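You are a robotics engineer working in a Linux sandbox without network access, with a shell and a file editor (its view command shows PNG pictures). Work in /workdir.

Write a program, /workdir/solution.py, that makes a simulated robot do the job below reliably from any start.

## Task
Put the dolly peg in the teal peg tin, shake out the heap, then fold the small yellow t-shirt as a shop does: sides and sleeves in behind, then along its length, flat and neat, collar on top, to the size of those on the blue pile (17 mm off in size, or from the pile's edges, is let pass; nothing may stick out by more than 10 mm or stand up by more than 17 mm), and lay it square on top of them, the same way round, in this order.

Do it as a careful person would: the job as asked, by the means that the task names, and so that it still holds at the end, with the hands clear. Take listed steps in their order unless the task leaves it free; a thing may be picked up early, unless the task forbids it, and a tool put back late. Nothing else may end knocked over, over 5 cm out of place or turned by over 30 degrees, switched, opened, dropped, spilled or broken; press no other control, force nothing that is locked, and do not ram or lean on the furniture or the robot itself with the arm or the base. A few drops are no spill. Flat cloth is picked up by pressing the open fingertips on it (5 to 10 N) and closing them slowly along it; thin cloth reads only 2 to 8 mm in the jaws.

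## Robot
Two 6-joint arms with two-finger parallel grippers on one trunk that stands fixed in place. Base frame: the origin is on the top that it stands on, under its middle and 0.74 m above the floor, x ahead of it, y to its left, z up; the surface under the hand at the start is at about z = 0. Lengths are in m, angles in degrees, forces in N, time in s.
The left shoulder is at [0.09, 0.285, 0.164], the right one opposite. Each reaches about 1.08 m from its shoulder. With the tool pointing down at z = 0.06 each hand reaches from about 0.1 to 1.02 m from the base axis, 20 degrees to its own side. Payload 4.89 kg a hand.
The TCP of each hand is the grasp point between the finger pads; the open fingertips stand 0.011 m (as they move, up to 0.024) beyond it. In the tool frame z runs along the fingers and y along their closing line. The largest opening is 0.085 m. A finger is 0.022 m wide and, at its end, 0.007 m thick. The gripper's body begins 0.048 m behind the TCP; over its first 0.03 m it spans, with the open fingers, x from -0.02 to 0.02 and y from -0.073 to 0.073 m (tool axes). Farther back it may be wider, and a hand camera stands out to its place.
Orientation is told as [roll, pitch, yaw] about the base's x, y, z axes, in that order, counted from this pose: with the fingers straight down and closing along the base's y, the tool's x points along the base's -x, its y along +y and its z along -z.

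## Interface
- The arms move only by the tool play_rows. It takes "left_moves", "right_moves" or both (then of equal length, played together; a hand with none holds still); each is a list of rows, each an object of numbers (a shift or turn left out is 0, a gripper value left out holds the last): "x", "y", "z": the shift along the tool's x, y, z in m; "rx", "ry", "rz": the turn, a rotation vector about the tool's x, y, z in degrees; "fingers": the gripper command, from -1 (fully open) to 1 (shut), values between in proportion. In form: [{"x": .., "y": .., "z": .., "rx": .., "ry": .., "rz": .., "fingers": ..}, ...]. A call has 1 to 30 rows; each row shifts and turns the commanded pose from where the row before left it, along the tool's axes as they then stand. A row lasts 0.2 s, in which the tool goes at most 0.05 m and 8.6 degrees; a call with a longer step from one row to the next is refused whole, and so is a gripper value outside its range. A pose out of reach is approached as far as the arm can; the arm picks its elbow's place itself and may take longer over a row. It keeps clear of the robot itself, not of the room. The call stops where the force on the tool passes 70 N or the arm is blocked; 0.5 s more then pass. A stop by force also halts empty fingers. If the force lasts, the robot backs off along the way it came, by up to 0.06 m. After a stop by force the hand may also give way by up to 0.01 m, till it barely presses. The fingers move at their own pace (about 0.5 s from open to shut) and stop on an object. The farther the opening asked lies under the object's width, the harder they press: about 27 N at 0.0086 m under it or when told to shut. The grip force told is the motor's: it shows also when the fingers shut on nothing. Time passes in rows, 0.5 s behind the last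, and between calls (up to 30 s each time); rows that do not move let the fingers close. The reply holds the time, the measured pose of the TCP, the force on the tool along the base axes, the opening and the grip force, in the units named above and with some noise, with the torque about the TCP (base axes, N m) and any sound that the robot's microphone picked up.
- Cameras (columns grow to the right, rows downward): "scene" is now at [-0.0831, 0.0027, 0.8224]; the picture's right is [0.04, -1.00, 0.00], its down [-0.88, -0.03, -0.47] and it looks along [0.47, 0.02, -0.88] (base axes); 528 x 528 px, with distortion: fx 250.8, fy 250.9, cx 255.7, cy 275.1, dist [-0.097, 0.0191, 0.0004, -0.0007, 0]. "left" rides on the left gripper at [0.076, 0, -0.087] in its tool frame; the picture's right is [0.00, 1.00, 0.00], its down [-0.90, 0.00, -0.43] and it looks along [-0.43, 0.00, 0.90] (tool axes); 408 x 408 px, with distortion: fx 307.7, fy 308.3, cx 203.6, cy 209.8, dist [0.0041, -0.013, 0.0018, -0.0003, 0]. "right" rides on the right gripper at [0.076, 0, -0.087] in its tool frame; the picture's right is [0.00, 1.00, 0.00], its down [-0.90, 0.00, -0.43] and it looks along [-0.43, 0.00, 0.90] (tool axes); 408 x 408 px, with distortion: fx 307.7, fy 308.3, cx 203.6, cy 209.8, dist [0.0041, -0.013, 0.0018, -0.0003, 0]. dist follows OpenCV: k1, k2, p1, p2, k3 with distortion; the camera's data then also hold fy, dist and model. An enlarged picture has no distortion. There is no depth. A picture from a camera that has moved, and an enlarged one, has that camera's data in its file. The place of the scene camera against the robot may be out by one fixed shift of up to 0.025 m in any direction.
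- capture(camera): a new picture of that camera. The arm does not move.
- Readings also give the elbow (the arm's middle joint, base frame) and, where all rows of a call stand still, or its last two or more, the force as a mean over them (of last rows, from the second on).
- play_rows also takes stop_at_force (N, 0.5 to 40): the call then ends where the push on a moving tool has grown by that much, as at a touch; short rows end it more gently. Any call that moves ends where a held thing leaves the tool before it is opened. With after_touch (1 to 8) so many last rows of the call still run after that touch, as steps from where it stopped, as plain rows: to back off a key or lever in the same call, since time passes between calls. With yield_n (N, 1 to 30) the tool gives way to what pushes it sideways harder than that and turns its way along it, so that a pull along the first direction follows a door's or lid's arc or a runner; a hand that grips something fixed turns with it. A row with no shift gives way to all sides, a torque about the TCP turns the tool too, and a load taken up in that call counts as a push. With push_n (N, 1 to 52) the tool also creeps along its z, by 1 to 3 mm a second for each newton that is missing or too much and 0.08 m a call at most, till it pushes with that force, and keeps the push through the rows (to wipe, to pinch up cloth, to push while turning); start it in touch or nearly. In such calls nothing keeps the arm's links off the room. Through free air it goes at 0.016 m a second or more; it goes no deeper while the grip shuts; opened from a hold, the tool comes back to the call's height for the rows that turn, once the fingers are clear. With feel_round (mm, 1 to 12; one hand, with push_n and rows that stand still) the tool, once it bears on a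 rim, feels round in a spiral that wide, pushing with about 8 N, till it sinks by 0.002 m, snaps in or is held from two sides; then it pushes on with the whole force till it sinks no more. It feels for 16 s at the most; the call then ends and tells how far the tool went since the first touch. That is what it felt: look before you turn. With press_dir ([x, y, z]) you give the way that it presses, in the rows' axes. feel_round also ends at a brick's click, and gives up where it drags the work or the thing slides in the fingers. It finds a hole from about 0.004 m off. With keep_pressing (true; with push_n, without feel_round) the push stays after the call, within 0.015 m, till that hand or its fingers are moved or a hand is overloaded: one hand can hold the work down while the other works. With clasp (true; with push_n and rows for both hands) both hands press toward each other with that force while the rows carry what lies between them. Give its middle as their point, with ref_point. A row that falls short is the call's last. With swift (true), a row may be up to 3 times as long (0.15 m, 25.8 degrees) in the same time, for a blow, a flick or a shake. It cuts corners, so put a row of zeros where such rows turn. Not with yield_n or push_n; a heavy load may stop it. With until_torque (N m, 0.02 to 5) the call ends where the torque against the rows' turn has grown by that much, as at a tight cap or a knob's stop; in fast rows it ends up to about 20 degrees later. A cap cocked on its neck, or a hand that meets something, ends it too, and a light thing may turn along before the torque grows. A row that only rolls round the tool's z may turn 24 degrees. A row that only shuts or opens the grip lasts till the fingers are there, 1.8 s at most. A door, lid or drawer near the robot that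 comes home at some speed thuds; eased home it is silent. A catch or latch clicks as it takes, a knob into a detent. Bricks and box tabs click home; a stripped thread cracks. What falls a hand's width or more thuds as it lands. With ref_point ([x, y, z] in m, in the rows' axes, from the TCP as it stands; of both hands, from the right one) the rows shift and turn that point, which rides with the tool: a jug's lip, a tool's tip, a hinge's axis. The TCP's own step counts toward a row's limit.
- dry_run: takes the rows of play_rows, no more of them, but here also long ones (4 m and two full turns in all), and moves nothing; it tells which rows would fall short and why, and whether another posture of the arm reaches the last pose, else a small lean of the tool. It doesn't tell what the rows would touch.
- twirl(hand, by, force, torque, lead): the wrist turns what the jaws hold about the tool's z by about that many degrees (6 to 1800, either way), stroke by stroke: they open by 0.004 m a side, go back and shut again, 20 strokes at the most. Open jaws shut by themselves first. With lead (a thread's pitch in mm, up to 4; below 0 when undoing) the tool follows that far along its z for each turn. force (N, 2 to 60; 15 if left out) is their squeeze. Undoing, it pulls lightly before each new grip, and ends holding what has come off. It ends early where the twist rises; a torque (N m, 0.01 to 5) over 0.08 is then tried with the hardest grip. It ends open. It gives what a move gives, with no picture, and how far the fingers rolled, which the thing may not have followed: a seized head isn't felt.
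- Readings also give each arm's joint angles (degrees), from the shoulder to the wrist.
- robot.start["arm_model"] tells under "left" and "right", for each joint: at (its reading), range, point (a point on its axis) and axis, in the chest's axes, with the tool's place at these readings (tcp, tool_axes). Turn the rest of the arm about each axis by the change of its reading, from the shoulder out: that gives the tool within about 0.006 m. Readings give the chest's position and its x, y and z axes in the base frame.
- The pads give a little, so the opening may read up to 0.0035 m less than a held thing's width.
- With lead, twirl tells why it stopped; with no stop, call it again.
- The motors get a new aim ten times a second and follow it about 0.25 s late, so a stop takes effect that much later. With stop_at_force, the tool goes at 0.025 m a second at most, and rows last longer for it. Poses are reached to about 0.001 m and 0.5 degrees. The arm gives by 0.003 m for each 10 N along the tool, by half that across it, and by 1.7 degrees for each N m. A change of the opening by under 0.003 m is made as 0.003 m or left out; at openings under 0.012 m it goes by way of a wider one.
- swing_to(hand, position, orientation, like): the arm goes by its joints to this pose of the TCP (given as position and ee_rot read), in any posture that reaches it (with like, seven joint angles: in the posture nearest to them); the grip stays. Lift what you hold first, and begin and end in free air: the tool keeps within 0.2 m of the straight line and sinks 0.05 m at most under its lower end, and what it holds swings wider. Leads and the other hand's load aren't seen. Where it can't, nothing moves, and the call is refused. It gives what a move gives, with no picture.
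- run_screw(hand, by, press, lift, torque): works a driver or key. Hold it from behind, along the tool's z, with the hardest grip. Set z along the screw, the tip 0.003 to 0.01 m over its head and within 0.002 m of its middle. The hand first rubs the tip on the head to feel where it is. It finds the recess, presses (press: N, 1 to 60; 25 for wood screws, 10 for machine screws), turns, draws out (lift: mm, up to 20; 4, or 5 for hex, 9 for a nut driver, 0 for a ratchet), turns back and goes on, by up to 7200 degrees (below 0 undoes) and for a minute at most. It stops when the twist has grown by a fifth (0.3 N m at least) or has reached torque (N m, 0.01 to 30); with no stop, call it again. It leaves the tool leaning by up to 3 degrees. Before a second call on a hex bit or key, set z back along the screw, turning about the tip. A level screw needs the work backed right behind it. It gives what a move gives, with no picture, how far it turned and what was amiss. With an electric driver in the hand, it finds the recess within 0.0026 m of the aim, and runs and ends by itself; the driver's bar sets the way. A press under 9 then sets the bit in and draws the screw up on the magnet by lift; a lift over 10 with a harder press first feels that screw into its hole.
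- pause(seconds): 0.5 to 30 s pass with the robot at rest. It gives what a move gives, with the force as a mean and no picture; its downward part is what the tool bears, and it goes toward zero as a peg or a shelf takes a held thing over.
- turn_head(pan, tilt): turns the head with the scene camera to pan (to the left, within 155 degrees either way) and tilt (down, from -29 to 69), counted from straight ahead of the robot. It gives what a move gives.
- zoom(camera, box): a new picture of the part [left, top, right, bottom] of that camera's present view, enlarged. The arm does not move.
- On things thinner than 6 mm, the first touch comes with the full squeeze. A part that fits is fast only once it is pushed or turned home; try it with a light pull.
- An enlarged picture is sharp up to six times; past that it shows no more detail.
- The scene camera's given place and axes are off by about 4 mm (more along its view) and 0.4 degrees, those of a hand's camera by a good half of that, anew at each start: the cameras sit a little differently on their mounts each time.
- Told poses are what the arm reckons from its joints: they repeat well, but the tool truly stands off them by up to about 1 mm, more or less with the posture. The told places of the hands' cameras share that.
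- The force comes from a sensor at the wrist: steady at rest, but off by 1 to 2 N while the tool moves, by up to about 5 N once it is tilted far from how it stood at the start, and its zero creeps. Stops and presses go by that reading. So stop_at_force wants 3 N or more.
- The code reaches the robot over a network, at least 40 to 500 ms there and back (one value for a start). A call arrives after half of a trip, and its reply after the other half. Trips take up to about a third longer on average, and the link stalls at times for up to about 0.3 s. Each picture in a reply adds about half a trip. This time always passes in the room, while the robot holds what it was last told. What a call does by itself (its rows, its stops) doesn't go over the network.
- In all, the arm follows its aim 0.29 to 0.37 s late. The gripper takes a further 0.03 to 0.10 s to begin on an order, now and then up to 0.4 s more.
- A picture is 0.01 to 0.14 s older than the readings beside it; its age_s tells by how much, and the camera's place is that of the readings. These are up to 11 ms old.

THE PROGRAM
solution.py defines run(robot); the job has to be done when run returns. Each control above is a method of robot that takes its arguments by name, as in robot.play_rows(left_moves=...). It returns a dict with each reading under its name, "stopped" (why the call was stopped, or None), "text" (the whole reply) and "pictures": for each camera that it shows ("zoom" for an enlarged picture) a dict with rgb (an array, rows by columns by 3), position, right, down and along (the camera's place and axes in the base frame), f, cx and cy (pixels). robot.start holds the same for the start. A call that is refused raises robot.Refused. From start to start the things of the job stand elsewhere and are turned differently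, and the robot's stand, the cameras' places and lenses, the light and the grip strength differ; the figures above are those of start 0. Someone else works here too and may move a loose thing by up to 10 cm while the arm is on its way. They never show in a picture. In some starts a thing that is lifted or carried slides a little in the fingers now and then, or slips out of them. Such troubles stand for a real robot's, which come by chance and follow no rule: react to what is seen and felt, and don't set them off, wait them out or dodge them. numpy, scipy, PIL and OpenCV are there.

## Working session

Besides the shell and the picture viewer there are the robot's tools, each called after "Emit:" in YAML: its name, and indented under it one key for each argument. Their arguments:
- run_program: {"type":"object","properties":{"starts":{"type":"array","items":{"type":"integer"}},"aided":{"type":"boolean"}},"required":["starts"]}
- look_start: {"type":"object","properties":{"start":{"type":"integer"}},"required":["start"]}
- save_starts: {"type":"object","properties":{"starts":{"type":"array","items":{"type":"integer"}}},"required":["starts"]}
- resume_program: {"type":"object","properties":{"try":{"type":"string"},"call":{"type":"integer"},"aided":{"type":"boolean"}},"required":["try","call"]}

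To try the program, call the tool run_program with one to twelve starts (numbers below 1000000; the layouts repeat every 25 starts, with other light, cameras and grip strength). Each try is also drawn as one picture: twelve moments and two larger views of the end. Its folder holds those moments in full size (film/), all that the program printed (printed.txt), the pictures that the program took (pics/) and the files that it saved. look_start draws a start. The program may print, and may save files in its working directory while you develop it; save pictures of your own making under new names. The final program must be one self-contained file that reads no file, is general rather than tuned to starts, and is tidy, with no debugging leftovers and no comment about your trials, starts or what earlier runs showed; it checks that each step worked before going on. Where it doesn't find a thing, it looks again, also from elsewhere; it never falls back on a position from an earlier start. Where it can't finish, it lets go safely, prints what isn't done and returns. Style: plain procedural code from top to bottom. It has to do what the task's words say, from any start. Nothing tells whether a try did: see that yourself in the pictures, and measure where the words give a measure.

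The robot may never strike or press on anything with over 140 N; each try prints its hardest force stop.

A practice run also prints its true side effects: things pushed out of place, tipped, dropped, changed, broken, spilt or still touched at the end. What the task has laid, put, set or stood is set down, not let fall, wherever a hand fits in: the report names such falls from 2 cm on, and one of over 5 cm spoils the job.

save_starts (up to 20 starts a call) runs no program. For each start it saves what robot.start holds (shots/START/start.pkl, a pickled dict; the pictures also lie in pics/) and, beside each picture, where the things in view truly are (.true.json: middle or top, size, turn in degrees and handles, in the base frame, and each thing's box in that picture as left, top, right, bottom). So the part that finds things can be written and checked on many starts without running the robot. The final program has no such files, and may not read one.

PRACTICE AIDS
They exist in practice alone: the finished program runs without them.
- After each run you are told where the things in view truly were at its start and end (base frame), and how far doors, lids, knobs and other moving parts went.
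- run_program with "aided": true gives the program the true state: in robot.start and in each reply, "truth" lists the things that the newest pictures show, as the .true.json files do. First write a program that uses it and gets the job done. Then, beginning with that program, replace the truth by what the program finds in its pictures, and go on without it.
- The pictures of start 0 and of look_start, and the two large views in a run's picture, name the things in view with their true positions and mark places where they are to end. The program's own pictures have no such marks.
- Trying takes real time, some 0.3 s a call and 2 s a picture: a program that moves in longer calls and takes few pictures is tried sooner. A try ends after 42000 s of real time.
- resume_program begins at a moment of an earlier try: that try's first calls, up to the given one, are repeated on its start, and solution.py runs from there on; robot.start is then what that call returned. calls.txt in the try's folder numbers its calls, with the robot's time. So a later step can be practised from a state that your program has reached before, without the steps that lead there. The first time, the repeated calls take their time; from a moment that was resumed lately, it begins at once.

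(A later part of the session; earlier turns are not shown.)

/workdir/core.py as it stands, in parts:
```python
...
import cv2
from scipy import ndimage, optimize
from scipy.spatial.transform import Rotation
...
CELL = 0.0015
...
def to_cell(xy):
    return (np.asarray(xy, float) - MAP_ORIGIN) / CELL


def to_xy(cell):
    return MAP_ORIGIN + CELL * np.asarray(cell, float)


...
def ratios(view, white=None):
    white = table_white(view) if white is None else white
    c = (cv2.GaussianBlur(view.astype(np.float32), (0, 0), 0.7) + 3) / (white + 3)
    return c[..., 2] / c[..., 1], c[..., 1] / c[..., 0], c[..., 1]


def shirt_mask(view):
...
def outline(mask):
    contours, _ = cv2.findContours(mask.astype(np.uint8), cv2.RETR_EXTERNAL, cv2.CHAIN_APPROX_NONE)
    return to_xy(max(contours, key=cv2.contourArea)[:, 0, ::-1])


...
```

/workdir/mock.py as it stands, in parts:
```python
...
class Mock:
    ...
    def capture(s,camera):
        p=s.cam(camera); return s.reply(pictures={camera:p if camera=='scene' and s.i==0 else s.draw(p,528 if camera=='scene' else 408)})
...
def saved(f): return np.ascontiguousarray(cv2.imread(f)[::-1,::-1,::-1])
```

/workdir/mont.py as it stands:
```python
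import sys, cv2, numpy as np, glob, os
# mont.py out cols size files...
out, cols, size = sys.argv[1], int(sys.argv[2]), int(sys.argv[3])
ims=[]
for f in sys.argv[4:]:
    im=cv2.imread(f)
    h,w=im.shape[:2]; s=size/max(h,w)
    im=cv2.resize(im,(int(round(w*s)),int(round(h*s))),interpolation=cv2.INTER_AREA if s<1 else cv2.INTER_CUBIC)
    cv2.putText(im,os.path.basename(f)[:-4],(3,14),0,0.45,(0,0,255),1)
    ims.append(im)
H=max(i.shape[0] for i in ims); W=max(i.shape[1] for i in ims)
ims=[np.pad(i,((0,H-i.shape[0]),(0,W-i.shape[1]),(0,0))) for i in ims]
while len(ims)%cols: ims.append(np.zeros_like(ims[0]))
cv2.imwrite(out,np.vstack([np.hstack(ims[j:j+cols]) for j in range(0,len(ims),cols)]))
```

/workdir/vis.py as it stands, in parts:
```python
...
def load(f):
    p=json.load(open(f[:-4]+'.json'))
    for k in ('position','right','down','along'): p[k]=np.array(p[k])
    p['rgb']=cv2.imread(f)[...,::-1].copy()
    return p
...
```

View /workdir/tmp/a.png

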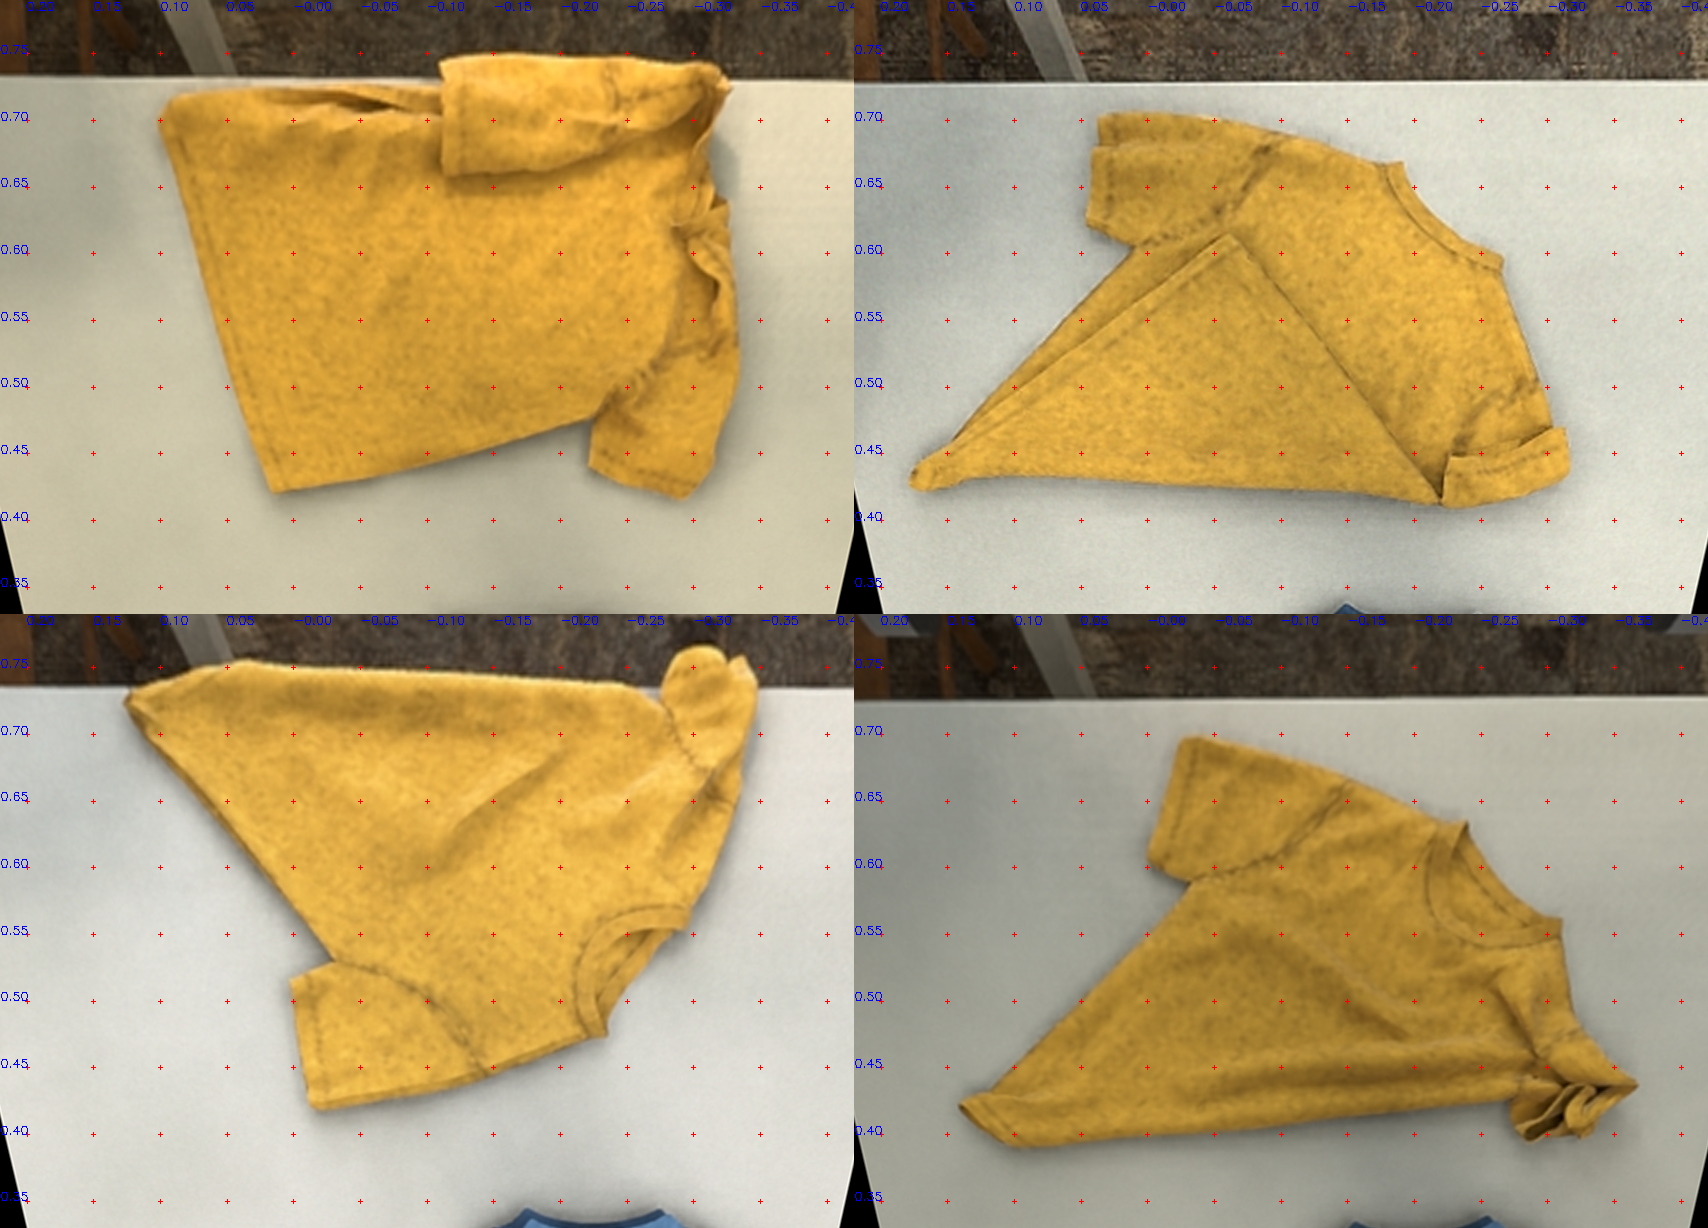

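```bash
cd /workdir
cat > fit.py <<'E'


def resample(points, step):
    closed = np.vstack([points, points[:1]])
    run = np.r_[0, np.cumsum(np.linalg.norm(np.diff(closed, axis=0), axis=1))]
    s = np.arange(0, run[-1], step)
    return np.stack([np.interp(s, run, closed[:, k]) for k in (0, 1)], 1)


def rim(points, step=0.003):
    """Evenly spaced points of a closed line, with their outward normals."""
    p = resample(points, step)
    if np.sum(p[:, 0] * np.roll(p[:, 1], -1) - p[:, 1] * np.roll(p[:, 0], -1)) < 0:
        p = p[::-1]
    t = np.roll(p, -2, 0) - np.roll(p, 2, 0)
    t /= np.maximum(np.linalg.norm(t, axis=1, keepdims=True), 1e-9)
    return p, np.stack([t[:, 1], -t[:, 0]], 1)


def heading(degrees):
    return np.array([np.cos(np.radians(degrees)), np.sin(np.radians(degrees))])


def bearing(v):
    return float(np.degrees(np.arctan2(v[1], v[0])))


def frame_of(pose):
    """Rows: across the shirt (to the right of its collar's direction) and down its length."""
    return np.array([heading(pose[2] - 90), -heading(pose[2])])


def on_table(pose, uv):
    return np.asarray(pose[:2]) + np.asarray(uv, float) @ frame_of(pose)


def on_shirt(pose, xy):
    return (np.asarray(xy, float) - pose[:2]) @ frame_of(pose).T


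def mirrored(half):
    half = np.array(half, float)
    return np.vstack([half, half[::-1] * [-1, 1]])


HALF_SHIRT = [(0.012, 0.012), (0.033, 0.008), (0.052, 0.0), (0.064, 0.013), (0.133, 0.045), (0.19, 0.08),
              (0.243, 0.12), (0.19, 0.195), (0.153, 0.183), (0.153, 0.428)]


def settle_pose(shape, edge, pose, rounds=(0.015, 0.01, 0.007, 0.005, 0.005)):
    """Draws the shape's outline onto the seen one; gives the pose and how well each of its points lies."""
    (q, m), (p, n) = shape, edge
    tree = spatial.cKDTree(np.c_[p, 0.02 * n])
    pose = np.array(pose, float)
    for reach in rounds:
        x, normal = on_table(pose, q), m @ frame_of(pose)
        gap, j = tree.query(np.c_[x, 0.02 * normal])
        weight = np.exp(-0.25 * (gap / (reach + 0.003)) ** 2) * (gap < 3 * reach + 0.005)
        arm = x - x.mean(0)
        a = np.c_[normal, arm[:, 0] * normal[:, 1] - arm[:, 1] * normal[:, 0]] * weight[:, None]
        b = np.sum((p[j] - x) * normal, 1) * weight
        dx, dy, turn = np.linalg.solve(a.T @ a + np.diag([0.1, 0.1, 0.002]), a.T @ b)
        arm = pose[:2] - x.mean(0)
        pose += [dx - turn * arm[1], dy + turn * arm[0], np.degrees(turn)]
    gap, _ = tree.query(np.c_[on_table(pose, q), 0.02 * m @ frame_of(pose)])
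    return pose, np.exp(-0.5 * (gap / 0.009) ** 2)


def find_pose(shape, edge, worth, keep=12):
    """Best lie of the shape on the seen outline, which may show only a part of it."""
    (q, m), (p, n) = shape, edge
    found = []
    for angle in range(0, 360, 6):
        frame = frame_of((0, 0, angle))
        i, j = np.nonzero((m[::2] @ frame) @ n[::2].T > 0.93)
        cells = np.round((p[::2][j] - (q[::2] @ frame)[i] - p.mean(0)) / 0.008).astype(int) + 100
        votes = np.bincount(np.clip(cells, 0, 199) @ [200, 1], worth[::2][i], 40000).reshape(200, 200)
        votes = cv2.GaussianBlur(votes.astype(np.float32), (0, 0), 1.0)
        best = np.unravel_index(np.argmax(votes), votes.shape)
        found.append((votes[best], np.r_[p.mean(0) + (np.array(best) - 100) * 0.008, angle]))
    fits = [settle_pose(shape, edge, pose) for _, pose in sorted(found, key=lambda f: -f[0])[:keep]]
    return max(fits, key=lambda fit: fit[1] @ worth)
E
cat > tmp/f.py <<'E'
import sys,glob,time; sys.path.insert(0,'.')
exec(open('core.py').read().replace('ndimage, optimize','ndimage, optimize, spatial')); exec(open('fit.py').read())
from mock import saved
shape=rim(mirrored(HALF_SHIRT))
worth=np.where(shape[0][:,1]<0.21,1.0,0.45)*np.where(np.abs(shape[0][:,0])<0.075,np.where(shape[0][:,1]<0.1,2,1),1)
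ims=[]
for f in sorted(glob.glob('runs/010_*/v03_c.png'))+sorted(glob.glob('runs/010_start[0-6]/v02_b.png')):
    v=saved(f); m=shirt_mask(v); t=time.time(); e=rim(outline(m)); pose,good=find_pose(shape,e,worth); t=time.time()-t
    top=(np.abs(shape[0][:,0])<0.135)&(shape[0][:,1]<0.1)
    im=np.ascontiguousarray(v[...,::-1])
    for p,g in zip(on_table(pose,shape[0]),good): cv2.circle(im,tuple(int(x) for x in to_cell(p)[::-1]),1,(0,int(255*g),int(255*(1-g))),-1)
    im=np.ascontiguousarray(im[::-1,::-1][70:480,260:760]); cv2.putText(im,'%s %.2f top %.2f A %.3f t%.2f'%(f[14:16],good@worth/worth.sum(),good[top].mean(),m.sum()*CELL**2,t),(3,400),0,0.7,(255,255,255),2)
    ims.append(cv2.resize(im,None,fx=0.62,fy=0.62,interpolation=cv2.INTER_AREA))
while len(ims)%6: ims.append(ims[0]*0)
cv2.imwrite('tmp/a.png',np.vstack([np.hstack(ims[j:j+6]) for j in range(0,len(ims),6)]))
for f in sorted(glob.glob('runs/010_*/v01_a.png')):
    v=saved(f); bg,gr,l=ratios(v); col=np.median(l[:,300:700],1); i=400+np.argmax(col[400:]<0.55); print(f,to_xy([i,0])[0].round(3))
E
python3 tmp/f.py
```

```text
runs/010_start0/v01_a.png 0.734
runs/010_start1/v01_a.png 0.732
runs/010_start10/v01_a.png 0.728
runs/010_start11/v01_a.png 0.736
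runs/010_start2/v01_a.png 0.73
runs/010_start3/v01_a.png 0.73
runs/010_start4/v01_a.png 0.729
runs/010_start5/v01_a.png 0.73
runs/010_start6/v01_a.png 0.734
runs/010_start7/v01_a.png 0.734
runs/010_start8/v01_a.png 0.73
runs/010_start9/v01_a.png 0.73
```

View /workdir/tmp/a.png

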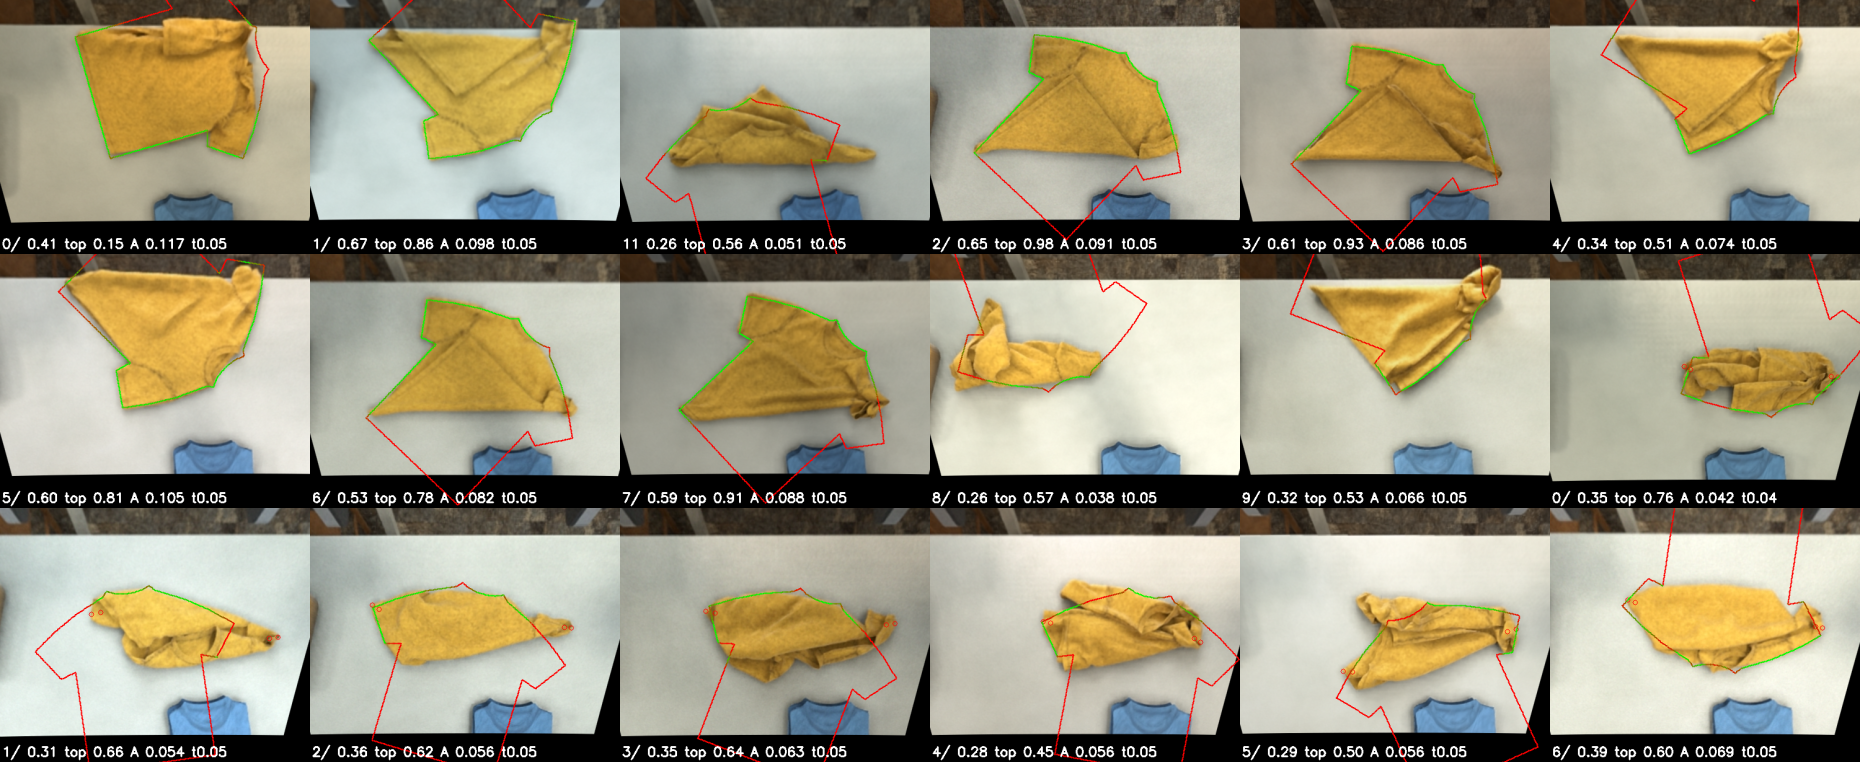

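```bash
cd /workdir && cat > solution.py <<'E'
import time
def run(robot):
    t=time.time()
    for i in range(6): robot.capture(camera='left')
    print('wall',round(t%10000,1),round(time.time()%10000,1), sorted(k for k in robot.start if 'left' not in k and 'right' not in k))
E
head -5 runs/009_start0/calls.txt | cut -c1-200
```

```text
1 1.7 s play_rows
2 1.7 s dry_run
3 1.8 s dry_run
4 1.9 s dry_run
5 1.9 s dry_run
```

Emit:
resume_program:
  try: "010_start2"
  call: 1
  aided: true

```text
start 2: the program ran to its end; ended at 10 s after 6 calls; force stops 0; side effects: ws tee is still touched; picture: runs/011_start2/film.png
truly, at the start (base frame, m): dolly peg middle [0.031, -0.093, 0.008], turned -26.0 degrees; tin top [0.007, -0.216, 0.004], turned -88.0 degrees; small yellow t-shirt middle [0.155, 0.191, 0.033], its own corners (two of the hem, then the upper outer ends) [[0.223, 0.191, 0.001], [0.164, 0.189, 0.001], [0.121, 0.29, 0.001], [0.21, 0.113, 0.001]], the middle of its top edge [0.066, 0.197, 0.008], 19% lying open; ironing basket middle [0.484, 0.385, 0.023], turned -13.0 degrees; folded blue t-shirt middle [0.216, -0.197, 0.031], turned -93.0 degrees; folded blue t-shirt middle [0.226, -0.196, 0.01], turned -95.0 degrees
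truly, at the end (base frame, m): dolly peg middle [0.031, -0.093, 0.008], turned -26.0 degrees; tin top [0.007, -0.216, 0.004], turned -88.0 degrees; small yellow t-shirt middle [0.155, 0.19, 0.03], its own corners (two of the hem, then the upper outer ends) [[0.223, 0.191, 0.001], [0.164, 0.189, 0.001], [0.121, 0.29, 0.001], [0.21, 0.113, 0.001]], the middle of its top edge [0.065, 0.197, 0.008], 19% lying open; folded blue t-shirt middle [0.226, -0.196, 0.01], turned -95.0 degrees; folded blue t-shirt middle [0.216, -0.197, 0.031], turned -93.0 degrees; ironing basket middle [0.484, 0.385, 0.023], turned -13.0 degrees; teal peg tin middle [0.007, -0.216, 0.02], turned -88.0 degrees
wall 3410.1 3424.9 ['arm_model', 'chest axes', 'chest position', 'head pan, tilt', 'pictures', 'stopped', 'text', 'time_s', 'truth']
```

Emit:
resume_program:
  try: "010_start3"
  call: 1
  aided: true

```text
start 3: the program ran to its end; ended at 10 s after 6 calls; force stops 0; side effects: ws tee is still touched; picture: runs/012_start3/film.png
truly, at the start (base frame, m): dolly peg middle [0.027, -0.102, 0.008], turned 1.0 degrees; tin top [0.022, -0.228, 0.004], turned -83.0 degrees; small yellow t-shirt middle [0.155, 0.191, 0.033], its own corners (two of the hem, then the upper outer ends) [[0.223, 0.191, 0.001], [0.164, 0.189, 0.001], [0.121, 0.29, 0.001], [0.21, 0.113, 0.001]], the middle of its top edge [0.066, 0.197, 0.008], 19% lying open; ironing basket middle [0.466, 0.421, 0.023], turned 1.0 degrees
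truly, at the end (base frame, m): dolly peg middle [0.027, -0.102, 0.008], turned 1.0 degrees; tin top [0.022, -0.228, 0.004], turned -83.0 degrees; small yellow t-shirt middle [0.155, 0.19, 0.03], its own corners (two of the hem, then the upper outer ends) [[0.223, 0.191, 0.001], [0.164, 0.189, 0.001], [0.121, 0.29, 0.001], [0.21, 0.113, 0.001]], the middle of its top edge [0.065, 0.197, 0.008], 19% lying open; folded blue t-shirt middle [0.232, -0.212, 0.01], turned -94.0 degrees; folded blue t-shirt middle [0.222, -0.214, 0.031], turned -92.0 degrees; ironing basket middle [0.466, 0.421, 0.023], turned 1.0 degrees; teal peg tin middle [0.022, -0.228, 0.02], turned -83.0 degrees
wall 3578.8 3597.8 ['arm_model', 'chest axes', 'chest position', 'head pan, tilt', 'pictures', 'stopped', 'text', 'time_s', 'truth']
```

```bash
cd /workdir && python3 -c "
import pickle,json,numpy as np
s=pickle.load(open('shots/0/start.pkl','rb'))
print(json.dumps(s['arm_model']['right'])[:1500])
for k in range(25):
    T=json.load(open(f'shots/{k}/pics/000_scene.true.json'))['things']
    print(k,[(t['centre'],t.get('yaw_deg',t.get('turn'))) for t in T if 'blue' in t['name']][:1], end=' ')
print([t for t in json.load(open('shots/0/pics/000_scene.true.json'))['things'] if 'blue' in t['name']])
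"; ls runs/010_start2/film; python3 mont.py tmp/b.png 2 900 $(ls runs/010_start2/film/*.png | sed -n '4p;14p')
```

```text
{"at": [37.62, 3.58, 0.0, 82.56, 86.14, 90.01, 37.6], "range": [[-170.0, 170.0], [-95.0, 112.0], [0.0, 0.0], [2.0, 164.0], [-66.0, 273.0], [-170.0, 170.0], [-175.0, 175.0]], "point": [[0.06, -0.42, 0.0], [-0.0242, -0.3107, 0.0], [-0.0242, -0.3107, 0.0], [0.0768, -0.3982, 0.4242], [0.3866, -0.1595, 0.4505], [0.309, -0.0589, 0.4505], [0.3882, 0.0021, 0.3505]], "axis": [[0.0, 0.0, 1.0], [-0.6104, 0.7921, 0.0], [0.0, 0.0, 0.0], [-0.6104, 0.7921, 0.0], [0.6104, -0.7921, 0.0], [-0.7921, -0.6104, 0.0001], [0.0, -0.0001, -1.0]], "slides": [false, false, false, false, false, false, false], "tcp": [0.3882, 0.0021, 0.2085], "tool_axes": [[-1.0, -0.0004, 0.0], [-0.0004, 1.0, -0.0001], [0.0, -0.0001, -1.0]]}
0 [([0.211, -0.188, 0.031], None)] 1 [] 2 [([0.216, -0.197, 0.031], None)] 3 [] 4 [] 5 [([0.225, -0.229, 0.031], None)] 6 [([0.221, -0.206, 0.031], None)] 7 [([0.222, -0.212, 0.031], None)] 8 [([0.221, -0.219, 0.031], None)] 9 [([0.222, -0.18, 0.031], None)] 10 [([0.219, -0.235, 0.031], None)] 11 [([0.223, -0.207, 0.031], None)] 12 [] 13 [] 14 [] 15 [([0.222, -0.232, 0.031], None)] 16 [] 17 [] 18 [] 19 [] 20 [([0.225, -0.197, 0.031], None)] 21 [([0.216, -0.201, 0.031], None)] 22 [] 23 [] 24 [] [{'name': 'folded blue t-shirt', 'centre': [0.211, -0.188, 0.031], 'size': [0.189, 0.229, 0.021], 'yaw': -87.0, 'tilt': 0, 'foot_top_z': [0.021, 0.042], 'box': [289, 279, 350, 344]}, {'name': 'folded blue t-shirt', 'centre': [0.222, -0.183, 0.01], 'size': [0.189, 0.229, 0.021], 'yaw': -90.0, 'tilt': 0, 'foot_top_z': [-0.002, 0.022], 'box': [288, 281, 298, 341]}]
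00_0s.png
01_9s.png
02_15s.png
03_15s.png
04_22s.png
05_32s.png
06_38s.png
07_46s.png
08_51s.png
09_51s.png
10_58s.png
11_59s.png
```

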